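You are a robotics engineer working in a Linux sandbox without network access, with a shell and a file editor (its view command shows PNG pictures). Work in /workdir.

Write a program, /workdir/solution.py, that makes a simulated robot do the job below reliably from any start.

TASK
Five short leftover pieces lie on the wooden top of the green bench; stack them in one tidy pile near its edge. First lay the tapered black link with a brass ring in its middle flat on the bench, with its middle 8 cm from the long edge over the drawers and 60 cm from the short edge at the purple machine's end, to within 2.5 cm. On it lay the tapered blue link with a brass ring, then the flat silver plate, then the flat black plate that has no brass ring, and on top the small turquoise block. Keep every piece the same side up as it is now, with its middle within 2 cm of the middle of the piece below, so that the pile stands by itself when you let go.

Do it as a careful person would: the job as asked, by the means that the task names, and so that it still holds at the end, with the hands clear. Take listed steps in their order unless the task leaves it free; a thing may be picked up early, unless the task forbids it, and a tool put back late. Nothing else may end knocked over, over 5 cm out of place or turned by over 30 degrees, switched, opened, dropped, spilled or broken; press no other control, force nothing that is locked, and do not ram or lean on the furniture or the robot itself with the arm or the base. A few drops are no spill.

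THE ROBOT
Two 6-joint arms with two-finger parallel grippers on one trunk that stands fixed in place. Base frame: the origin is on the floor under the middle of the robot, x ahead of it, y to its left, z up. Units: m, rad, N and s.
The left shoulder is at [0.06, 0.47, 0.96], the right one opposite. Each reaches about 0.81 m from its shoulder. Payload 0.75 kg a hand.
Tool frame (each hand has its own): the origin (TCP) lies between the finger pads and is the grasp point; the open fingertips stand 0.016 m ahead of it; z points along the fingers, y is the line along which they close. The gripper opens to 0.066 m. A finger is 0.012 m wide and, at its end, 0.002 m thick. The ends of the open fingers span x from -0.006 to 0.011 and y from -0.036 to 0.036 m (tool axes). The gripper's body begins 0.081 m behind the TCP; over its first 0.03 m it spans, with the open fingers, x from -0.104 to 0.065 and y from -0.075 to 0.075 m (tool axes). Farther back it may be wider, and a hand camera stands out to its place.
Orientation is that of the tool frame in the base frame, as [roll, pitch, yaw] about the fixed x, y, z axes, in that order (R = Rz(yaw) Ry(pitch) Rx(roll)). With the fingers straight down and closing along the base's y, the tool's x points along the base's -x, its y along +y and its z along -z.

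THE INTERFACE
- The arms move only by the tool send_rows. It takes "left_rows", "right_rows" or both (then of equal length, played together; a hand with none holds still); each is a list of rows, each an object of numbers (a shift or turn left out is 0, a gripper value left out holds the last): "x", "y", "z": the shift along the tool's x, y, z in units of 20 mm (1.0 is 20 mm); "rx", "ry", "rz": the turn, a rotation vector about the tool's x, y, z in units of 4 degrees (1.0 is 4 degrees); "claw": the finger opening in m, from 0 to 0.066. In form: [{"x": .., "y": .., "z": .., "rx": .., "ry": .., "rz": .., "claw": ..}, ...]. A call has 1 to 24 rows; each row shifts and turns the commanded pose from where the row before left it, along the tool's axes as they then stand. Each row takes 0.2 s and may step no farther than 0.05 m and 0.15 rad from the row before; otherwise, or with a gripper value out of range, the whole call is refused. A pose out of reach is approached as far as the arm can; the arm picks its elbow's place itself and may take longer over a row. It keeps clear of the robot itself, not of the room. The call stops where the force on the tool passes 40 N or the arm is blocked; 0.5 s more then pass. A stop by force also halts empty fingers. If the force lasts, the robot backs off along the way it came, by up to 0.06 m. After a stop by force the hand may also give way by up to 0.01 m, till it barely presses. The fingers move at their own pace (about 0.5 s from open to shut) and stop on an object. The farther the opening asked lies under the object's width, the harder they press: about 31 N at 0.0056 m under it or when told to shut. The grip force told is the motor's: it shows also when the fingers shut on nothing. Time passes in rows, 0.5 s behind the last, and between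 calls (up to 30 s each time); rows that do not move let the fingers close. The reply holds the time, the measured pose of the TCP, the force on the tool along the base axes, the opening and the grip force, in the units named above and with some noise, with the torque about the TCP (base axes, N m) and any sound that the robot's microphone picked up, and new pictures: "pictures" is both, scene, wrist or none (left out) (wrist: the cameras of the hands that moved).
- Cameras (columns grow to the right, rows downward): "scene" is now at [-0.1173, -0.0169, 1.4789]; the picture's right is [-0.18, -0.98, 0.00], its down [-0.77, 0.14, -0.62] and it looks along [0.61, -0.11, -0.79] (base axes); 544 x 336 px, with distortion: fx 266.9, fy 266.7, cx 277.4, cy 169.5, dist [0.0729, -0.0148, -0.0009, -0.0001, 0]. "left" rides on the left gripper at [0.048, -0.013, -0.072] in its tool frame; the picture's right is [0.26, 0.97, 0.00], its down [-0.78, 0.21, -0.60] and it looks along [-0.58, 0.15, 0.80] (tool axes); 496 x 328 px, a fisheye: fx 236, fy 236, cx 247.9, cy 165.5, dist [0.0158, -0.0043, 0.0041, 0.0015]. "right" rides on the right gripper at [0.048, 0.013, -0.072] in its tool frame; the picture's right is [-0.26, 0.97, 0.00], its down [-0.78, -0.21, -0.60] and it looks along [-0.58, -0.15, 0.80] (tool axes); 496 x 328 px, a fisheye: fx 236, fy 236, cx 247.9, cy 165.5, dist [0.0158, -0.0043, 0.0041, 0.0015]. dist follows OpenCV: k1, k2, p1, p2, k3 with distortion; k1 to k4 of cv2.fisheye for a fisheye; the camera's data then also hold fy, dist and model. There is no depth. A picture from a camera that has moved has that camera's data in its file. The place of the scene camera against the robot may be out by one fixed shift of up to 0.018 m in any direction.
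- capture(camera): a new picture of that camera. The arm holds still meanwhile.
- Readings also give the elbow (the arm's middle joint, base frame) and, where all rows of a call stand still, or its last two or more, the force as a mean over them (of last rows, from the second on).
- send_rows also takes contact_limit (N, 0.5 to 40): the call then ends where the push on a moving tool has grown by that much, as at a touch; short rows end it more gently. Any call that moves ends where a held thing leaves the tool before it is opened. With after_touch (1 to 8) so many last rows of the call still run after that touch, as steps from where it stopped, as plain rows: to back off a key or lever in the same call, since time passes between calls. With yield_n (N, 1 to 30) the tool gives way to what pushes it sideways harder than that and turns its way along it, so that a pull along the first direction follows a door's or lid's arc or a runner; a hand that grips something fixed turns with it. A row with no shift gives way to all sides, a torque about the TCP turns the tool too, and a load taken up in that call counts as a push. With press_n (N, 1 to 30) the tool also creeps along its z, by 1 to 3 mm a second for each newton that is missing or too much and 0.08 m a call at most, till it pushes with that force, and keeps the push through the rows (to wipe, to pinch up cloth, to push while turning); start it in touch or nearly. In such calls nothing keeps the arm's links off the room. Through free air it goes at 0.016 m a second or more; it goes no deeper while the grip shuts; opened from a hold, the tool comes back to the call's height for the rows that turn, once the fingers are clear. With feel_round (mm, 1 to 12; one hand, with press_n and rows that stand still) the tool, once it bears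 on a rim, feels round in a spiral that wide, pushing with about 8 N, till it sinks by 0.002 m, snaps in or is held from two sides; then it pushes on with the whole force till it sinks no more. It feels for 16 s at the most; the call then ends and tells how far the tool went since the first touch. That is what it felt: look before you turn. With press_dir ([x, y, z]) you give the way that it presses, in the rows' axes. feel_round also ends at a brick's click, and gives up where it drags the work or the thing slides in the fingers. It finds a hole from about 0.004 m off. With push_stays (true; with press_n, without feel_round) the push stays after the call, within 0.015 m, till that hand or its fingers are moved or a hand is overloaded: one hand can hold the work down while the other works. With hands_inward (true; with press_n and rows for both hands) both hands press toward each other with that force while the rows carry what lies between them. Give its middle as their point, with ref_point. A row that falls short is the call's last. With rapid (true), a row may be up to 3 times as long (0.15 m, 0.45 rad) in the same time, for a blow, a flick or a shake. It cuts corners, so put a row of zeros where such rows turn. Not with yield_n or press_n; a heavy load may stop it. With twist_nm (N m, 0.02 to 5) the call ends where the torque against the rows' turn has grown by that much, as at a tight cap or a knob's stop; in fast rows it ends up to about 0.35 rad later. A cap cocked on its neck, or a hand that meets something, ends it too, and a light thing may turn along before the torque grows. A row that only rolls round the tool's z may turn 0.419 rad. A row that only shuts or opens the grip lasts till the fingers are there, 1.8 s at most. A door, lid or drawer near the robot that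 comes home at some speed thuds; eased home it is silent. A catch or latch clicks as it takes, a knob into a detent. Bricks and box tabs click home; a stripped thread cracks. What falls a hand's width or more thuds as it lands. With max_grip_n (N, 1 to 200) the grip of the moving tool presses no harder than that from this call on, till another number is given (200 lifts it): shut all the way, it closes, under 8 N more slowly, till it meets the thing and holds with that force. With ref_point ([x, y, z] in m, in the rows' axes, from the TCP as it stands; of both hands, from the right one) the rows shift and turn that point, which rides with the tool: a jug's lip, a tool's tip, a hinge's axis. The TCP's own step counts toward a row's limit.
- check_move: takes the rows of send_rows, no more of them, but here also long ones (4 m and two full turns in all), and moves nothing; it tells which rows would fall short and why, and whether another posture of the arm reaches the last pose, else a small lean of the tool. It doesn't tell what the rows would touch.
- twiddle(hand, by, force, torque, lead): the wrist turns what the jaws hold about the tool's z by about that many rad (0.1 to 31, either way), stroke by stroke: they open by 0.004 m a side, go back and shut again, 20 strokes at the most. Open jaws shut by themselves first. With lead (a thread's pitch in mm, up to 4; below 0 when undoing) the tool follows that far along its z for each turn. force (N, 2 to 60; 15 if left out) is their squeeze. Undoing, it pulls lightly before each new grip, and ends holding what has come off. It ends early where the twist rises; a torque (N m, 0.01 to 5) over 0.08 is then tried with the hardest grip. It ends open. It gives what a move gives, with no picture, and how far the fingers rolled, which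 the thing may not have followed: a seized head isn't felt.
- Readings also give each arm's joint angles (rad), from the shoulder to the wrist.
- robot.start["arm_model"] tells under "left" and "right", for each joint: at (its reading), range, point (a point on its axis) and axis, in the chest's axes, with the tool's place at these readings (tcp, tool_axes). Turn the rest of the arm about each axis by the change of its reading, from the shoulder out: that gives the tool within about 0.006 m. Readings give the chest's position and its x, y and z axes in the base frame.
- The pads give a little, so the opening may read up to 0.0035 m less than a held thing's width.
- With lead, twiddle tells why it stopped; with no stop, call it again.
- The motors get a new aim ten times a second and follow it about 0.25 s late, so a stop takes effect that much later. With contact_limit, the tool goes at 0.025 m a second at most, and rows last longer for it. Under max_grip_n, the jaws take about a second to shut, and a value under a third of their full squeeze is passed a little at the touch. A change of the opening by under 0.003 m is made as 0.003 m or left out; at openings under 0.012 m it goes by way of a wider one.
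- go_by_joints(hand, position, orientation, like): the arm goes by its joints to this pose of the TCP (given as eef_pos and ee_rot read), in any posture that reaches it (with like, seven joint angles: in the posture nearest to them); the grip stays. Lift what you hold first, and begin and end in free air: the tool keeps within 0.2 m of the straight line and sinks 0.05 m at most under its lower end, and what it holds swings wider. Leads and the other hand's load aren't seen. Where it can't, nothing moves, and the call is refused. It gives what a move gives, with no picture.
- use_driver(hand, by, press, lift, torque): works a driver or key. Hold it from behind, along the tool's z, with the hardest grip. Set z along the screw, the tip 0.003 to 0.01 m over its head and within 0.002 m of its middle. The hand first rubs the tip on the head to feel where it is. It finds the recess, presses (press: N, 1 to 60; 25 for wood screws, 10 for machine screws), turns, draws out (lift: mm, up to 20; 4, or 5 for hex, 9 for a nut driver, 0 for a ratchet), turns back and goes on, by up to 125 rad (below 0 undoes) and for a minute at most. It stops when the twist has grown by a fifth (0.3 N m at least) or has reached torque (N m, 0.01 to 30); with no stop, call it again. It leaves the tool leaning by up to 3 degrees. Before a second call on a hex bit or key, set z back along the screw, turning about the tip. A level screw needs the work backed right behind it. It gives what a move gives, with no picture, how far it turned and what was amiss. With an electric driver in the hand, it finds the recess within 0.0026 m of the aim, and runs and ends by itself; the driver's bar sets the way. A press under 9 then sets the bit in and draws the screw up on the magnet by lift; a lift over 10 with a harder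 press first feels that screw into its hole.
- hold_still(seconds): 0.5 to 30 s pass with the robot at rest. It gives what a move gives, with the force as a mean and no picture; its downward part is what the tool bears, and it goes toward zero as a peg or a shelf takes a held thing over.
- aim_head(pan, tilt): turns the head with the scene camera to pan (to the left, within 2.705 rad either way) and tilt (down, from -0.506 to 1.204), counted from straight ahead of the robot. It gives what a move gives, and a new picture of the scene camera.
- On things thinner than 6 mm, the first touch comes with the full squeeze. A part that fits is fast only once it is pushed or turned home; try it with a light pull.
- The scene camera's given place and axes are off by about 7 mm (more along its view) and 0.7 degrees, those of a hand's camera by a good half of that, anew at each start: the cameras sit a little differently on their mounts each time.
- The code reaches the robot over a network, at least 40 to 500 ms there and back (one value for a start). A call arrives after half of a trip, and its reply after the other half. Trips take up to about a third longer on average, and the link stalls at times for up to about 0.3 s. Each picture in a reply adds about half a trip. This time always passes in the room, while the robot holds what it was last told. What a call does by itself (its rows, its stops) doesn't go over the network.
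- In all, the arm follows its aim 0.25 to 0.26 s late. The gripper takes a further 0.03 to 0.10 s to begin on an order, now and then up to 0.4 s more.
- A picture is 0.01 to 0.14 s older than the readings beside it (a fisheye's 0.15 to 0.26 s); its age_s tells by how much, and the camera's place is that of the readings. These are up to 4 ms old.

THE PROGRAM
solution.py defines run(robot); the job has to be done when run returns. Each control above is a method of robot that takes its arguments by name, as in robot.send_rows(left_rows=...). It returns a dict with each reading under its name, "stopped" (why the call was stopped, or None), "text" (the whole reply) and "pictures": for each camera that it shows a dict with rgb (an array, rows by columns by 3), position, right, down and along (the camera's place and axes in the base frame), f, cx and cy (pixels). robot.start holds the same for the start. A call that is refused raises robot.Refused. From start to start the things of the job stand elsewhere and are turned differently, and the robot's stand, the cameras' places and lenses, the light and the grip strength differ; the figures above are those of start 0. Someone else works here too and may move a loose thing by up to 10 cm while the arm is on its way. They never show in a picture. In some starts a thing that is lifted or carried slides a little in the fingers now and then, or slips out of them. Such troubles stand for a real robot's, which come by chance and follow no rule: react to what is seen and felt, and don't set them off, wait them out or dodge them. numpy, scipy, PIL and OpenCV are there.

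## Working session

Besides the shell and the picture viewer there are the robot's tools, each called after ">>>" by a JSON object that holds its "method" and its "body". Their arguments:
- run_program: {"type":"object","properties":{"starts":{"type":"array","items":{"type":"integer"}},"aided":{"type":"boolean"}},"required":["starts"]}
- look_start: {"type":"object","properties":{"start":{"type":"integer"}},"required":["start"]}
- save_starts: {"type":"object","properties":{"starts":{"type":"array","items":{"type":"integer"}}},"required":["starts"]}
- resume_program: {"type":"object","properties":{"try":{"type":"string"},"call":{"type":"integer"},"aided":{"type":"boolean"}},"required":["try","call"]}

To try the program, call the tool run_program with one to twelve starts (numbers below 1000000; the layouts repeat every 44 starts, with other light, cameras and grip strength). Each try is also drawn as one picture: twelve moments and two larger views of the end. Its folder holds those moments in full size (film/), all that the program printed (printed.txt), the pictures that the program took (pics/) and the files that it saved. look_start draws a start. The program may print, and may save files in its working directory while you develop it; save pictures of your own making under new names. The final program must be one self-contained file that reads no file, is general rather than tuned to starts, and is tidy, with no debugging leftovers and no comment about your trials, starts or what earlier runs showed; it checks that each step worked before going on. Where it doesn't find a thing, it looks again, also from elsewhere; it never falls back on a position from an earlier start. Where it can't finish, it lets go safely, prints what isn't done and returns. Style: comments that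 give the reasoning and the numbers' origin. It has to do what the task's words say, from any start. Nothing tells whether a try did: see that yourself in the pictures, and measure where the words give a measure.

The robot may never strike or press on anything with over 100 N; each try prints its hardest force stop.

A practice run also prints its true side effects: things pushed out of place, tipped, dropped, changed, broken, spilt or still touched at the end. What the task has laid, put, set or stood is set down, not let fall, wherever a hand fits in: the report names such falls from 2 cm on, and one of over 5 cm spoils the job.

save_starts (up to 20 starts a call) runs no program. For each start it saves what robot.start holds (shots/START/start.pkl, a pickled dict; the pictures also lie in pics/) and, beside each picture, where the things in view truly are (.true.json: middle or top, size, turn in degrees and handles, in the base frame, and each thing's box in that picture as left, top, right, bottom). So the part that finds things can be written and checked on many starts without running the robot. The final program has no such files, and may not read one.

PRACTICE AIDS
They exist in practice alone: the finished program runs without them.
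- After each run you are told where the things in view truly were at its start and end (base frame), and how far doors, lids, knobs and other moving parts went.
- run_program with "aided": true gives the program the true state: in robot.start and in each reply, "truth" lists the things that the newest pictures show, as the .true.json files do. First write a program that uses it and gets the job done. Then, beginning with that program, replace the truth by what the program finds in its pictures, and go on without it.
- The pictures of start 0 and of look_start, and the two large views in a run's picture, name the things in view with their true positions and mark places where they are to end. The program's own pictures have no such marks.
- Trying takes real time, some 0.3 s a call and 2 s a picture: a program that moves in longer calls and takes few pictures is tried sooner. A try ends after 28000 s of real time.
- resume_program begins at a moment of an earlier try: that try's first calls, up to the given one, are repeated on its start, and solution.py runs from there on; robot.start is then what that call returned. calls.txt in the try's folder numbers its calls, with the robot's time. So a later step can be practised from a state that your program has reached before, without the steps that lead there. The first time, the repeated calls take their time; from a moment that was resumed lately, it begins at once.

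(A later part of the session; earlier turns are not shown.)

```bash
cd /workdir && cat src/70_job.py; cat dev/harness.py
```

```text
# ---------------------------------------------------------------- the job

class Job:
    def __init__(self, robot):
        self.world = World(robot)
        self.arms = [Arm(robot, side) for side in ("left", "right")]

    def prepare(self):
        for arm in self.arms:
            arm.park(rise=0.05)
            arm.calibrate()
        views = self.world.find_bench()
        for arm in self.arms:
            arm.stand = self.world.stand(self.world.head.state)
        self.survey(views)

    def survey(self, views=()):
        """Find all pieces with the head; look for missing ones from over the bench, by hand."""
        self.world.survey(views)
        for along in (0.6, 0.85, 0.35):
            if not self.world.missing():
                return
            # From 18 cm up the hand's camera takes in 25 cm each way, and sees behind the pile.
            hand = Pose((0.1, along, 0.18), FINGERS_DOWN)
            arm = min(self.arms, key=lambda arm: (arm.stand @ Pose(arm.shoulder)).apart(hand))
            arm.grip(WIDE_OPEN)
            arm.reach_out(hand)
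            self.world.review(self.picture(arm), arm.camera, set(), flat((0.17, along, 0), 0), 0.25)
            arm.park(rise=0)

    def picture(self, arm):
        """A hand picture, with the held piece found in it and, like the fingers, ruled out."""
        view = arm.picture()
        view.cover(fingers(arm.opening), arm.mount)
        if arm.load:
            self.gauge_load(arm, view)
            view.cover([(arm.load.solid, arm.load.pose)], arm.mount)
        return view

    def look(self, arm, piece=None):
        """Bring the hand's and the pieces' places up to date; insist on seeing the given piece."""
        view, before = self.picture(arm), arm.camera.state
        if piece in self.world.track(view, arm.camera) | {None}:
            return view
        # Either may be amiss: the piece's place or the hand's.  The pile is the less likely to be.
        arm.camera.state = before
        arm.camera.loosen(ARM_ERROR)
        if arm.load and piece in self.world.track(view, arm.camera):
            return view
        piece.sure = False
        raise Setback(f"the {piece.name} isn't where it was")

    @staticmethod
    def gauge_load(arm, view):
        """Find how the piece sits in the fingers now: it may have slid or swung between them."""
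        load, camera = arm.load, Body(None, arm.mount)
        load.loosen([4 * MM, 0.5 * MM, 3 * MM, 1 * DEG, 4 * DEG, 1 * DEG])
        fits = [EdgeFit(view, camera, [load], (8, 6, 4, 3, 2, 1.5))]
        if fits[0].support[load] < 0.7:
            fits += [EdgeFit(view, camera, [load], (12, 8, 6, 4, 3, 2, 1.5),
                             {load: load.state + (x * MM, 0, z * MM, 0, swing * DEG, 0)})
                     for x, z, swing in box((-8, 0, 8), (0, 5), (-12, 0, 12))]
        fit = max(fits, key=lambda fit: fit.merit)
        if fit.support[load] > 0.4:
            fit.adopt()

    def approach(self, planner, grasp, height):
        """Bring the open fingers to this height over the grasp, looking on the way.

        The first look is from high enough for any error of the arm, the second from close by.
        """
        arm, piece = grasp.arm, planner.piece
        arm.grip(grasp.opening)
        arm.reach_out(planner.hover(grasp))
        self.look(arm, piece)
        if not np.isfinite(strain(arm, planner.grip_pose(grasp))):
            raise Setback(f"the {piece.name} is out of this grip's reach")
        arm.settle(backed(planner.grip_pose(grasp), height + 12 * MM), 4 * MM)
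        self.look(arm, piece)
        arm.settle(backed(planner.grip_pose(grasp), height))

    def slide(self, planner, press, shift):
        """Draw the piece along the bench under the fingertips, which grip better than wood."""
        arm = press.arm
        self.approach(planner, press, 10 * MM)
        arm.touch_down(planner.grip_pose(press))
        # Aiming 12 mm too low presses with about 10 N, and keeps some of it through any dip.
        pressed = arm.hand().shifted(-12 * MM * UP)
        arm.follow([pressed.shifted(shift * share) for share in np.linspace(0, 1, 12)], learn=False)
        planner.piece.lay(planner.piece.pose.shifted(shift), doubt=12 * MM)
        arm.line(backed(arm.hand(), 0.05), step=7 * MM, learn=False)
        self.look(arm)

    def pick(self, planner, grasp):
        """Grip the piece and lift it; gives the grasp as it has turned out."""
        arm, piece = grasp.arm, planner.piece
        self.approach(planner, grasp, piece.solid.size[2] + 3 * MM)
        arm.line(planner.grip_pose(grasp), step=4 * MM)
        self.look(arm, piece)
        arm.settle(planner.grip_pose(grasp))
        miss = (piece.pose.inverse() @ arm.hand()).p - grasp.hold.p - grasp.aside
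        if np.linalg.norm(miss[:2]) > 6 * MM or miss[2] > 0.3 * piece.solid.size[2]:
            raise Setback(f"the fingers didn't get round the {piece.name}")
        arm.grip(0.0)
        if arm.opening < piece.solid.size[1] - 10 * MM:
            raise Setback(f"the fingers missed the {piece.name}")
        # The fingers centre the piece, and square it unless their opening tells otherwise.
        skew = grasp.skew if arm.opening > piece.solid.size[1] + 2 * MM else 0
        held = arm.hand().inverse() @ piece.pose @ flat((0, 0, 0), (grasp.skew - skew) * DEG)
        held.p[1] = 0
        arm.load = Body(piece.solid, held, [2 * MM] * 3 + [(10 if grasp.skew else 2) * DEG] * 3)
        piece.body, piece.under = None, None
        arm.line(arm.hand().shifted(CARRY * UP), step=6 * MM)
        return grasp._replace(skew=skew)

    def held(self, grasp):
        """The grasp with the hold as last seen, and the held piece's place."""
        arm = grasp.arm
        if not arm.holding:
            raise Setback("the piece has slipped out")
        load = arm.hand() @ arm.load.pose
        return grasp._replace(hold=arm.load.pose.inverse()), flat(load.p, load.yaw)

    def sight_pile(self, planner, grasp, view, place, under):
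        """Carry the piece to beside the pile, till its top shows past the piece and the fingers."""
        def cost(aside):
            hand = aside.shifted(CARRY * UP) @ grasp.hold
            shown = len(contour(view, hand @ grasp.arm.mount, under.solid, under.pose)[0])
            # Should the piece slip out there, it mustn't fall near the bench's edge.
            return strain(grasp.arm, hand) + 30 * (1 - shown / len(under.solid.points)) \
                + 20 * aside.apart(place) + 200 * max(0.06 - aside.p[0], 0)

        asides = [place @ Pose((x * MM, y * MM, 0)) for x in (-60, -30, 0, 30, 60)
                  for y in (-55, -40, 0, 40, 55) if x or y]
        for _ in range(3):
            start = self.held(grasp)[1].shifted(-CARRY * UP)
            aside = cheapest([(cost(aside), aside) for aside in asides],
                             lambda aside: 0 if planner.route(grasp, start, aside) else np.inf)[1]
            self.carry(planner, grasp, aside)
            with suppress(Setback):
                self.look(grasp.arm, under)
                return aside
            asides = [other for other in asides if other.apart(aside) > 45 * MM]
        raise Setback(f"the {under.name} doesn't show on the pile")

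    def carry(self, planner, grasp, place):
        """Take the held piece to the carrying height over a place."""
        grasp, start = self.held(grasp)
        hands = planner.route(grasp, start.shifted(-CARRY * UP), place) if place else None
        if not hands:
            raise Setback(f"no clear way for the {planner.piece.name}")
        grasp.arm.settle(hands[0], 6 * MM)
        grasp.arm.follow(hands[1:])

    def bring(self, grasp, place, height, within=1.5 * MM):
        """Settle the held piece at this height over a place nearby."""
        grasp.arm.settle(place.shifted(height * UP) @ self.held(grasp)[0].hold, within)

    def put(self, planner, grasp):
        """Carry the held piece to the next place on its way and set it down."""
        arm, piece = grasp.arm, planner.piece
        view = self.look(arm)
        grasp, start = self.held(grasp)
        place = planner.onward(grasp, start.shifted(-CARRY * UP))[1]
        if place and place.p[2] > MM:
            under = self.world.support_at(place.p)
            aside = self.sight_pile(planner, grasp, view, place, under)
            place = flat(under.top.p, place.yaw + wrap(under.pose.yaw - place.yaw, np.pi))
            # Gain the full height before crossing over the pile.
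            self.bring(grasp, aside, CARRY, 5 * MM)
            self.bring(grasp, place, CARRY, 5 * MM)
            self.picture(arm)
        else:
            self.carry(planner, grasp, place)
            self.look(arm)
        # The piece may slide to the last, so check it as it stands, before letting go.
        for _ in range(3):
            self.bring(grasp, place, 12 * MM)
            arm.touch_down(place @ self.held(grasp)[0].hold)
            self.picture(arm)
            standing = self.held(grasp)[1]
            if standing.apart(place) < 5 * MM and abs(standing.p[2] - place.p[2]) < 9 * MM:
                break
            arm.line(arm.hand().shifted(20 * MM * UP), step=5 * MM)
        else:
            raise Setback(f"the {piece.name} doesn't come to rest at its place")
        self.release(arm, piece, grasp.opening)
        self.look(arm)

    def release(self, arm, piece, opening):
        """Open, note where the piece is left, and rise clear of it."""
        if arm.load:
            left = arm.hand() @ arm.load.pose
            piece.lay(left, self.world.support_at(left.p), doubt=5 * MM)
        arm.load = None
        arm.grip(opening)
        arm.line(backed(arm.hand(), 0.05), step=7 * MM)

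    def move(self, piece, goal):
        """Take a piece to its goal or a step towards it; False if there is no way to.

        A piece with no room for the fingers, or one that they keep missing, is first slid clear.
        """
        planner = Planner(self.world, self.arms, piece, goal)
        if goal and not planner.ends:
            return False
        grasp, shift = planner.choose(), None
        if not grasp or planner.cramped(grasp) or len(piece.failures()) % 3 == 2:
            grasp, shift = planner.slide() or (grasp, None)
        if not grasp:
            return False
        arm, attempt = grasp.arm, planner.grip_pose(grasp)
        piece.attempts.append((arm, attempt))
        try:
            if shift is None:
                grasp = self.pick(planner, grasp)
                self.put(planner, grasp)
                piece.attempts.pop()
            else:
                self.slide(planner, grasp, shift)
        except Setback as trouble:
            print("Setback:", trouble)
            self.recover(piece, grasp)
        arm.park()
        return True

    def recover(self, piece, grasp):
        """Leave the hand empty and over the things, with a held piece set down at a free place."""
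        arm = grasp.arm
        with suppress(Setback):
            if arm.holding:
                self.put(Planner(self.world, self.arms, piece, None), grasp)
                return
        with suppress(Setback):
            if arm.holding:
                arm.touch_down(arm.hand())
        self.release(arm, piece, grasp.opening)

    def misfit(self, level):
        """How far a piece's middle or ends are from their places; infinite if not in the pile."""
        piece, under = self.world.pieces[level], self.world.pieces[level - 1] if level else None
        if piece in self.world.missing() or piece.under is not under:
            return np.inf
        place = under.pose if under else GOAL
        return max(piece.pose.apart(place), 40 * MM * abs(wrap(piece.pose.yaw - place.yaw, np.pi)))

    def step(self):
        """Make the next move; False once the pile stands."""
        world = self.world
        # Half the task's tolerance leaves room for the cameras' errors.  A covered piece has
        # passed that test, and is known only by way of the top one, up to 1 cm off.
        level = next((i for i, piece in enumerate(world.pieces)
                      if self.misfit(i) > (22 if world.upon(piece) else 12) * MM), None)
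        if level is None:
            return False
        piece = world.pieces[level]
        if piece in world.missing():
            raise Setback(f"the {piece.name} can't be found")
        goal = world.pieces[level - 1].top if level else GOAL
        if piece in world.uncovered() and self.move(piece, goal):
            return True
        # Something is in the way: put aside the loose piece nearest to this one or to the pile.
        others = [other for other in world.uncovered() if world.pieces.index(other) > level]
        for other in sorted(others, key=lambda o: min(o.pose.apart(piece.pose), o.pose.apart(goal))):
            if min(other.pose.apart(piece.pose), other.pose.apart(goal)) < 0.13 \
                    and self.move(other, None):
                return True
        raise Setback(f"there is no way to bring the {piece.name} to the pile")


def run(robot):
    job = Job(robot)
    try:
        job.prepare()
        # Five moves do it, ten if each needs a stop; the rest is for setbacks.
        for _ in range(25):
            if not job.step():
                print("The pile stands.")
                return
            job.survey()
    except (Setback, robot.Refused) as trouble:
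        print("Stopped:", trouble)
    print("Not in the pile:", ", ".join(piece.name for i, piece in enumerate(job.world.pieces)
                                        if job.misfit(i) > 20 * MM) or "nothing")


# ================================================================ practice harness (not part of the final program)
import pickle as _pickle, time as _time, traceback as _tb
_LINES, _CALLS, _T = [], [], {'pieces': {}, 'frame': None, 'job': None, 'call': 0}
_KIND = {'black link': 'rocker link', 'blue link': 'rocker link', 'silver plate': 'brake adapter',
         'black plate': 'brake adapter', 'turquoise block': 'hose block'}
def _f(a, k=1e3, d=1): return '[' + ' '.join('%.*f' % (d, x * k) for x in np.ravel(a)) + ']'
def _log(*a): _LINES.append('%3d %s' % (len(_CALLS), ' '.join(map(str, a))))
def _truth(r):
    _T['now'] = []
    for t in r.get('truth') or []:
        if t['name'] == 'wheel bench': _T['frame'] = np.array([t['centre'][0] - .344, t['centre'][1] - .8, .9])
    for t in r.get('truth') or []:
        if t['name'] in _KIND.values(): _T['now'].append(t)
def _err(name, solid, pose):
    c = [t for t in _T.get('now', []) if t['name'] == _KIND[name]]
    if not c or _T['frame'] is None: return ''
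    mid = pose((0, 0, solid.size[2] / 2))
    t = min(c, key=lambda t: np.linalg.norm(np.array(t['centre']) - _T['frame'] - mid))
    d = mid - (np.array(t['centre']) - _T['frame'])
    if np.linalg.norm(d) > .12: return ''
    dy = wrap(pose.yaw + np.pi * (solid is LINK_TURNED) - t['yaw'] * DEG, 2 * np.pi if solid in TURNED else np.pi)
    return ' err%s %.1f%s' % (_f(d), dy / DEG, ' TILT%s' % t['tilt'] if t.get('tilt') else '')
_SENDS, _SNAPS = [], []
class _Robot:
    def __init__(s, robot): s._r, s.start, s.Refused = robot, robot.start, robot.Refused; _truth(robot.start)
    def __getattr__(s, name):
        def call(**k):
            try: r = getattr(s._r, name)(**k)
            except s.Refused as e:
                _CALLS.append(name); _log('REFUSED', name, e); raise
            _CALLS.append(name)
            if r.get('pictures'): _truth(r)
            if r.get('stopped'): _log('STOPPED', r['stopped'][:400])
            extra = [l for l in r['text'].split('\n') if l.strip() and not l.startswith(('t:', 'left_', 'right_', 'chest', 'head'))]
            if extra and extra[0][:40] not in _T.setdefault('texts', set()) or r.get('sound'):
                _T['texts'].add(extra[0][:40]); _log('TEXT', ' / '.join(extra)[:200], r.get('sound'))
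            return r
        return call
def _wrap(cls, name, after=None, before=None):
    f = getattr(cls, name)
    def g(*a, **k):
        if before: before(*a, **k)
        try: r = f(*a, **k)
        except Setback as e:
            if not getattr(e, 'logged', 0): _log('SETBACK in', name, e); e.logged = 1
            raise
        if after: after(r, *a, **k)
        return r
    setattr(cls, name, staticmethod(g) if isinstance(cls.__dict__[name], staticmethod) else g)
def _short(p): return p.name[:3] + p.name.split()[1][0]
def _pieces(w, seen=None):
    return ' | '.join('%s%s %.0f%s%s' % (_short(p), _f(p.pose.p, d=0), p.pose.yaw / DEG, '^' * bool(p.under), _err(p.name, p.solid, p.pose))
                      for p in w.lying() if seen is None or p in seen)
def _snap(w, view, camera, arm):
    _SNAPS.append(dict(call=len(_CALLS), told=view.told.p, state=camera.state, cov=camera.cov, truth=_T.get('now'), frame=_T['frame'],
        guess=(w.guess.p, w.guess.R), arm=arm and dict(side=arm.side, joints=arm.joints, mount=(arm.mount.p, arm.mount.R), stand=(arm.stand.p, arm.stand.R), opening=arm.opening,
            load=arm.load and (_T['piece'].name, arm.load.solid is LINK_TURNED, arm.load.pose.p, arm.load.pose.R)),
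        clutter=[s.corners for s, _ in w.clutter],
        pieces=[p.body and (p.pose.p, p.pose.R, p.body.cov, p.solid is LINK_TURNED, p.under and p.under.name) for p in w.pieces]))
def _arm_of(camera): return next((a for a in _T['job'].arms if a.camera is camera), None)
def _track_before(w, view, camera):
    arm = _arm_of(camera); _snap(w, view, camera, arm); _T['strains'] = []; _T['scores'] = []
    if arm: _T['h0'] = arm.hand()
def _load(arm):
    L = arm.hand() @ arm.load.pose
    return ' LOAD%s tilt%s%s' % (_f(L.p), _f(L.R[2, :2], 1 / DEG), _err(_T['piece'].name, arm.load.solid, L))
def _track_after(r, w, view, camera):
    arm = _arm_of(camera)
    if not arm:
        _log('head strain' + 's' * int(max(_T['strains'][1::2]) > 15), _f(_T['strains'][1::2], 1, 0), 'sc', '[' + ' '.join(_T['scores']) + ']', 'su', _f(_T['support'], 100, 0), [_short(p) for p in w.uncovered() if p not in r])
        return
    h = arm.hand(); s = 'look %s hand%s moved%s%s strain%s' % (arm.side[0], _f(h.p, d=0), _f(h.minus(_T['h0'])[:3]), _f(h.minus(_T['h0'])[3:], 1 / DEG), _f(_T['strains'][1::2], 1, 0))
    _log(s, 'sc' + '[' + ' '.join(_T['scores']) + ']', 'su' + _f(_T['support'], 100, 0), _load(arm) if arm.load else '', '::', _pieces(w, r))
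_wrap(Job, '__init__', lambda r, job, robot: _T.update(job=job))
_wrap(EdgeFit, '__init__', lambda r, fit, *a: (_T.setdefault('strains', []).append(fit.camera_strain), _T.update(support=list(fit.support.values()))))
_match = match
def match(*a, **k):
    r = _match(*a, **k); _T.setdefault('scores', []).append('%.0f/%.0f' % (r.contrast * 100, r.shown * 100)); return r
_wrap(World, 'track', _track_after, _track_before)
_wrap(Job, 'gauge_load', lambda r, arm, view: _log('  load su', _f(_T['support'], 100, 0), 'state', _f(arm.load.state[:3]), _f(arm.load.state[3:], 1 / DEG), 'open %.1f' % (arm.opening * 1e3), _load(arm)))
_wrap(World, 'survey', lambda r, w, *a: _log('SURVEY', _pieces(w), ('MISSING %s' % [p.name for p in w.missing()]) * bool(w.missing()), 'clutter', len(w.clutter)))
_wrap(World, 'search', lambda r, w, view, camera, piece, *a: r and piece.body and _log('STRAY' if w.upon(piece) or piece.under else 'FOUND', piece.name, _f(piece.pose.p), _f(r.pose.p)))
def _pick_before(job, pl, g, shift=None):
    _T['piece'] = pl.piece; h = pl.grip_pose(g)
    _log('PICK' if shift is None else 'SLIDE' + _f(shift), pl.piece.name, g.arm.side, 'lean %.0f skew %d aside %.0f' % (np.arcsin(h.R[2, 0]) / DEG, g.skew, np.linalg.norm(g.aside) * 1e3), 'q', _f(g.arm.joints_for(h), 1, 2))
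_wrap(Job, 'pick', None, _pick_before)
_wrap(Job, 'slide', None, _pick_before)
_wrap(Job, 'put', None, lambda job, pl, g: _log('PUT skew', g.skew))
_wrap(Job, 'carry', lambda r, job, pl, g, place: _log('  carried to', _f(place.p, d=0), '%.0f' % (place.yaw / DEG)))
_wrap(Arm, 'settle', lambda r, arm, hand, *a: _log('  settle n%d first' % len(_T['misses']), _T['misses'][0], 'miss', _f(arm.hand().minus(hand)[:3]), 'lag', _f(arm.extra_lag[:, 1:3], d=0)), lambda *a: _T.update(misses=[]))
_wrap(Arm, 'line', lambda r, arm, hand, *a, **k: _T.setdefault('misses', []).append(_f(arm.hand().minus(hand)[:3], d=0)))
_wrap(Arm, 'touch_down', lambda r, arm, hand: _log('  touch miss', _f(arm.hand().minus(hand)[:3]), 'F', arm.reply[arm.side + '_contact_force']))
_wrap(Arm, 'grip', lambda r, arm, o: _log('  grip %.0f -> %.1f' % (o * 1e3, arm.opening * 1e3), 'hand', _f(arm.hand().p)))
_wrap(Arm, 'calibrate', lambda r, arm: _log('mount', arm.side, _f(arm.mount.p - _T['m0'].p)), lambda arm: _T.update(m0=arm.mount))
_wrap(Arm, '_send', lambda r, arm, commands, *a, **k: _SENDS[-1].update(after=arm.joints, F=arm.reply[arm.side + '_contact_force']),
      lambda arm, commands, *a, **k: _SENDS.append(dict(call=len(_CALLS), side=arm.side, before=arm.joints, command=arm.command, path=np.array(commands), load=bool(arm.load), z=arm.hand().p[2])))
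_run = run
def run(robot):
    t0 = _time.process_time()
    try: _run(_Robot(robot))
    except Exception: _log(_tb.format_exc()); raise
    finally:
        _log('cpu %.0f' % (_time.process_time() - t0))
        open('log.txt', 'w').write('\n'.join(_LINES) + '\n')
        _pickle.dump((_SENDS, _SNAPS), open('log.pkl', 'wb'))
```

```bash
cd /workdir && cat dev/brief.sh; for s in 48 49; do echo "== $s"; dev/brief.sh 013_start$s 60 200; done
```

```text
#!/bin/sh
# usage: brief.sh RUN [N lines]
grep "PICK\|SLIDE\|SETBACK\|STRAY\|MISSING\|STOPPED\|TEXT\|REFUSED\|Traceback\|Error\|head strains" /workdir/runs/$1/log.txt | cut -c1-${3:-130} | head -${2:-30}
== 48
  1 TEXT left joints allow a turn about the tool's z of: [3.84, -2.094] None
  7 TEXT right joints allow a turn about the tool's z of: [1.92, -4.014] None
 16 PICK black link right lean -22 skew 0 aside 0 q [0.73 0.89 0.83 0.30 1.17 -0.91]
 28 SETBACK in pick the black link isn't where it was
 36 PICK black link right lean 22 skew 0 aside 0 q [0.75 0.91 0.79 0.25 1.17 2.29]
 71 PICK blue link left lean -0 skew 0 aside 0 q [-0.73 0.51 1.43 0.00 1.20 -2.30]
 79 SETBACK in pick the blue link isn't where it was
 87 PICK blue link left lean 0 skew 0 aside 0 q [-0.64 0.66 1.20 -0.02 1.29 -2.23]
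129 SLIDE[-12.5 21.7 0.0] silver plate right lean 0 skew 0 aside 0 q [0.70 0.82 0.90 -0.04 1.40 -0.83]
157 PICK silver plate right lean 22 skew 0 aside 0 q [0.63 0.70 1.18 0.31 1.01 2.11]
199 PICK black plate left lean -12 skew 0 aside 0 q [-0.54 0.84 0.89 0.09 1.23 -0.58]
221 STOPPED stopped in row 6 (left hand): the held thing left the tool; the commanded pose is now the measured one
221 SETBACK in _send stopped in row 6 (left hand): the held thing left the tool; the commanded pose is now the measured one
228 SLIDE[-30.0 52.0 0.0] black plate left lean 0 skew 0 aside 0 q [-0.58 1.00 0.56 -0.02 1.58 -1.54]
251 PICK black plate left lean -12 skew 0 aside 0 q [-0.51 0.64 1.24 0.02 1.06 -0.19]
286 PICK turquoise block left lean 22 skew 0 aside 0 q [-0.58 0.91 0.79 -0.36 1.23 -2.07]
== 49
  1 TEXT left joints allow a turn about the tool's z of: [3.665, -2.269] None
  7 TEXT right joints allow a turn about the tool's z of: [1.92, -4.014] None
 16 PICK black link left lean 30 skew 0 aside 0 q [-0.67 0.93 0.80 -0.45 1.10 -2.10]
 48 PICK blue link left lean 0 skew 0 aside 0 q [-0.58 0.50 1.45 -0.05 1.17 -2.11]
 88 SLIDE[-25.0 0.0 0.0] silver plate right lean 12 skew 0 aside 0 q [0.64 0.91 0.74 -0.13 1.32 -2.48]
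111 PICK silver plate right lean 12 skew 0 aside 4 q [0.59 0.89 0.81 0.14 1.30 2.15]
149 PICK silver plate left lean -40 skew 0 aside 0 q [-1.02 0.96 0.82 0.21 0.68 -0.36]
184 PICK black plate left lean -12 skew 0 aside 0 q [-0.37 0.61 1.26 0.04 1.09 -0.36]
199 STOPPED stopped in row 3 (left hand): the held thing left the tool; the commanded pose is now the measured one
199 SETBACK in _send stopped in row 3 (left hand): the held thing left the tool; the commanded pose is now the measured one
206 PICK black plate left lean 12 skew 0 aside 0 q [-0.31 0.94 0.71 -0.13 1.68 -0.24]
242 PICK turquoise block left lean 22 skew 0 aside 0 q [-0.41 0.90 0.82 -0.42 1.27 -1.86]
```

```bash
cd /workdir && for s in 46 50 51 54 59 61; do echo "== $s"; grep -E "SETBACK|STOPPED|MISSING|STRAY|FOUND|SLIDE|REFUSED|cpu" runs/013_start$s/log.txt | cut -c1-200; tail -2 runs/013_start$s/calls.txt | cut -c1-100; done
```

```text
== 46
 85 SLIDE[-12.5 21.7 0.0] silver plate right lean 0 skew 0 aside 0 q [0.65 0.78 0.97 -0.00 1.39 -0.93]
221 cpu 37
220 414.2 s go_by_joints
221 415.3 s aim_head
== 50
 51 SLIDE[21.7 -12.5 0.0] blue link left lean 0 skew 0 aside 0 q [-0.45 0.61 1.25 -0.00 1.27 -1.99]
120 SETBACK in pick the silver plate isn't where it was
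273 cpu 58
272 529.5 s go_by_joints
273 530.6 s aim_head
== 51
201 cpu 37
200 365.2 s go_by_joints
201 366.4 s aim_head
== 54
206 cpu 33
205 393.0 s go_by_joints
206 394.2 s aim_head
== 59
198 cpu 34
197 361.5 s go_by_joints
198 362.6 s aim_head
== 61
187 cpu 38
186 355.2 s go_by_joints
187 356.3 s aim_head
```

```bash
cd /workdir && awk '$1>=14&&$1<=37' runs/013_start48/log.txt | cut -c1-260; echo ....; awk '$1>=70&&$1<=88' runs/013_start48/log.txt | cut -c1-260; echo ....; awk '$1>=205&&$1<=252' runs/013_start48/log.txt | cut -c1-260
```

```text
 16 head strain [0] sc [] su [84] []
 16 SURVEY blal[166 514 -0] 89 err[-0.9 -1.2 -0.0] -0.7 | blul[83 735 -0] 90 err[-1.5 -1.0 -0.0] -0.5 | silp[167 407 -0] 90 err[-0.6 -2.0 -0.0] -0.0 | blap[253 742 0] 1 err[-0.2 -1.4 0.0] 0.6 | turb[209 645 -0] 90 err[-2.1 -1.1 -0.0] 0.2  clutter 1
 16 PICK black link right lean -22 skew 0 aside 0 q [0.73 0.89 0.83 0.30 1.17 -0.91]
 17   grip 56 -> 56.0 hand [-61.7 -151.0 224.2]
 22 look r hand[162 460 111] moved[-3.8 -8.8 -3.9][1.4 1.6 2.2] strain[4] sc[79/100 76/67 45/82 79/100 87/100] su[88 92 85 96 97 25]  :: blal[167 514 -0] 89 err[-0.1 -0.5 -0.0] -0.6 | blul[83 733 -0] 92 err[-1.3 -2.7 -0.0] 1.6 | silp[167 409 0] 90 err[-0.6 0.2
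 24   settle n2 first [-0 -1 -4] miss [-0.0 1.1 -1.6] lag [-4 -1 5 5]
 25 look r hand[168 501 51] moved[1.1 1.4 1.8][0.2 0.1 -0.0] strain[3] sc[76/100 37/15 18/6 84/100] su[46 91 16]  :: blal[166 513 -0] 89 err[-0.8 -2.2 -0.0] -0.7 | turb[211 645 -0] 89 err[0.2 -1.4 -0.0] -1.5
 26   settle n1 first [-1 -0 -1] miss [-1.1 -0.2 -0.7] lag [-2 -1 5 -1]
 28 look r hand[166 510 15] moved[0.1 0.2 0.2][0.2 0.0 -0.0] strain[1 1] sc[61/99 44/8 66/100] su[94 16]  :: turb[211 645 -0] 88 err[0.2 -1.4 -0.0] -1.8
 28 SETBACK in pick the black link isn't where it was
 29   grip 56 -> 56.0 hand [165.6 510.6 14.8]
 36 head strain [0] sc [88/100 84/100 80/100 92/100 80/100] su [98 100 90 99 100 84] []
 36 SURVEY blal[166 513 -0] 89 err[-0.8 -1.7 -0.0] -0.5 | blul[83 734 -0] 91 err[-1.4 -1.8 -0.0] 1.0 | silp[167 408 0] 90 err[-0.6 -1.1 0.0] 0.0 | blap[253 742 -0] 1 err[0.3 -1.3 -0.0] 0.7 | turb[210 645 -0] 88 err[-0.8 -1.3 -0.0] -1.6  clutter 1
 36 PICK black link right lean 22 skew 0 aside 0 q [0.75 0.91 0.79 0.25 1.17 2.29]
 37   grip 56 -> 56.0 hand [-54.5 -149.2 225.0]
....
 71 head strain [0] sc [92/100 83/100 83/100 91/100 81/100] su [99 99 83 98 100 84] []
 71 SURVEY blal[83 604 -0] 90 err[-1.2 -2.1 -0.0] -0.1 | blul[83 734 -0] 91 err[-1.5 -1.7 -0.0] 0.6 | silp[167 407 0] 90 err[-1.2 -2.5 0.0] -0.2 | blap[253 741 -0] 1 err[0.3 -1.6 -0.0] 0.7 | turb[209 644 -0] 89 err[-1.6 -1.7 -0.0] -0.6  clutter 1
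 71 PICK blue link left lean -0 skew 0 aside 0 q [-0.73 0.51 1.43 0.00 1.20 -2.30]
 72   grip 56 -> 56.0 hand [-71.4 1248.8 222.3]
 77 look l hand[81 734 97] moved[-2.6 -2.8 0.1][0.9 -0.6 -0.3] strain[0] sc[89/100 97/98] su[100 90 42]  :: blul[83 734 -0] 90 err[-1.3 -2.4 -0.0] 0.3 | blap[252 742 -0] 1 err[-0.8 -1.0 -0.0] 0.6
 78   settle n1 first [0 -1 2] miss [0.5 -0.6 1.7] lag [3 6 -3 2]
 79 look l hand[83 733 51] moved[-0.1 -0.3 -0.1][0.3 0.0 -0.2] strain[0] sc[-0/100 95/66] su[100 86]  :: blap[252 742 -0] 0 err[-0.9 -0.8 -0.0] 0.5
 79 SETBACK in pick the blue link isn't where it was
 80   grip 56 -> 56.0 hand [82.9 733.4 50.9]
 87 head strain [0] sc [92/100 -0/100 83/100 91/100 81/100] su [98 80 93 100 83] ['blul']
 87 FOUND blue link [82.7 733.6 -0.0] [139.5 730.6 -0.0]
 87 SURVEY blal[83 604 -0] 90 err[-1.1 -2.1 -0.0] -0.3 | blul[140 731 -0] 91 err[-1.5 -1.4 -0.0] -0.5 | silp[167 407 0] 90 err[-1.2 -1.8 0.0] -0.1 | blap[252 742 -0] 0 err[-0.7 -1.4 -0.0] 0.4 | turb[209 645 -0] 89 err[-1.9 -1.5 -0.0] -0.6  clutter 1
 87 PICK blue link left lean 0 skew 0 aside 0 q [-0.64 0.66 1.20 -0.02 1.29 -2.23]
 88   grip 56 -> 56.0 hand [-75.2 1245.4 233.8]
....
205   settle n1 first [0 0 1] miss [0.2 0.4 1.1] lag [-0 10 -2 -2]
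206 look l hand[244 742 44] moved[-0.2 0.5 -0.3][-0.1 -0.1 -0.0] strain[0] sc[94/100 84/68] su[99 80 100]  :: blap[252 741 0] 0 err[-1.4 -1.8 0.0] 0.1 | turb[210 644 -0] 90 err[-1.1 -2.0 -0.0] 0.2
212   settle n6 first [-2 1 -2] miss [0.7 -0.3 2.7] lag [5 2 0 -2]
214 look l hand[248 741 17] moved[0.1 0.1 -0.2][-0.0 0.0 -0.0] strain[0] sc[82/100 86/45] su[96 75 100]  :: blap[252 741 0] 0 err[-1.5 -2.0 0.0] 0.1 | turb[210 644 -0] 90 err[-1.3 -2.0 -0.0] 0.1
216   settle n2 first [-1 0 -2] miss [-0.2 0.2 0.1] lag [4 -2 -3 -3]
217   grip 0 -> 39.8 hand [250.0 741.3 25.2]
218 PUT skew 0
219   load su [73] state [0.2 -0.2 -6.3] [0.8 -1.7 0.0] open 39.8  LOAD[250.0 741.3 35.0] tilt[1.9 -0.7] err[-4.2 -2.6 1.0] -0.1
219 look l hand[250 742 54] moved[-0.0 0.3 -0.1][-0.0 -0.0 0.0] strain[0] sc[87/35] su[78 80]  LOAD[250.0 741.6 34.9] tilt[1.9 -0.7] err[-4.2 -2.3 0.9] -0.1 :: turb[210 643 -0] 90 err[-1.2 -2.9 -0.0] 0.0
220   settle n1 first [-0 -2 1] miss [-0.2 -1.7 1.3] lag [6 -8 -2 -3]
221 STOPPED stopped in row 6 (left hand): the held thing left the tool; the commanded pose is now the measured one
221 SETBACK in _send stopped in row 6 (left hand): the held thing left the tool; the commanded pose is now the measured one
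222   grip 60 -> 59.8 hand [215.6 703.5 90.3]
228 head strain [0] sc [85/100 88/100 80/100] su [99 44 98 82] []
228 SURVEY blal[85 600 -0] 90 err[1.2 -5.8 -0.0] 0.4 | blul[86 600 16] 89^ err[0.7 -1.2 0.0] 0.3 | silp[87 600 32] 89^ err[-2.1 -1.7 0.1] -0.4 | blap[220 707 0] -35 err[-14.8 -13.7 0.0] -15.3 | turb[209 644 -0] 90 err[-1.9 -2.4 -0.0] -0.1  clutter 1
228 SLIDE[-30.0 52.0 0.0] black plate left lean 0 skew 0 aside 0 q [-0.58 1.00 0.56 -0.02 1.58 -1.54]
229   grip 16 -> 16.2 hand [-80.8 1241.1 223.9]
234 look l hand[211 707 100] moved[-1.9 -3.2 -1.1][-0.2 0.2 0.2] strain[2] sc[83/95 88/48] su[41 84 90]  :: blap[227 713 -0] -28 err[-7.6 -7.5 -0.0] -7.5 | turb[207 642 -0] 90 err[-3.5 -3.7 -0.0] 0.2
237   settle n3 first [-2 3 -6] miss [0.3 0.2 1.8] lag [-8 -5 6 4]
238 look l hand[227 711 55] moved[-0.4 -0.9 1.0][0.1 -0.3 -0.2] strain[1] sc[75/82 58/40] su[42 75 50]  :: blap[229 715 0] -25 err[-5.9 -6.1 0.0] -5.1 | turb[207 642 -0] 90 err[-4.2 -3.8 -0.0] 0.3
240   settle n2 first [-3 0 5] miss [0.7 0.5 -0.4] lag [4 -10 8 -6]
243   touch miss [-0.5 1.9 -1.0] F [-2.9, 1.5, 9.0]
246 look l hand[200 769 80] moved[0.7 0.1 0.9][0.0 -0.2 0.1] strain[0] sc[91/100] su[79 65]  :: blap[201 766 -0] -20 err[-3.3 -3.7 -0.0] 0.4
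251 head strain [0] sc [85/100 93/100 81/100] su [100 69 100 83] []
251 SURVEY blal[85 600 -0] 90 err[1.1 -6.1 -0.0] 0.4 | blul[86 599 16] 89^ err[0.6 -1.6 0.0] 0.3 | silp[87 600 32] 89^ err[-2.3 -2.1 0.1] -0.4 | blap[201 767 0] -20 err[-2.8 -2.9 0.0] 0.4 | turb[207 643 -0] 90 err[-3.5 -3.1 -0.0] 0.3  clutter 1
251 PICK black plate left lean -12 skew 0 aside 0 q [-0.51 0.64 1.24 0.02 1.06 -0.19]
252   grip 60 -> 59.6 hand [-78.9 1243.4 227.5]
```

```bash
cd /workdir && export PYTHONPATH=$PYTHONPATH:dev && sed -n 1,40p dev/look.py; python3 dev/look.py 013_start48:228 013_start48:234 013_start48:238 013_start48:28
```

```text
# draw map (green) for given RUN:CALL looks without re-fitting
from snap import *
ims=[]
for a in sys.argv[1:]:
    run,c=a.split(':'); s=[s for s in snaps(run) if s['call']==int(c)][0]; w,v,cam,arm=restore(s)
    th=[(p.solid,p.pose) for p in w.lying()]
    ims.append(cv2.resize(drawfit(v,cam.pose,[(p.solid,p.pose) for p in w.uncovered()]+[(BENCH,Pose())],1.5,FIXTURES+th),(744,492)))
while len(ims)%2: ims.append(ims[0]*0)
cv2.imwrite('pics/a.png',np.vstack([np.hstack(ims[i:i+2]) for i in range(0,len(ims),2)])[...,::-1])
```

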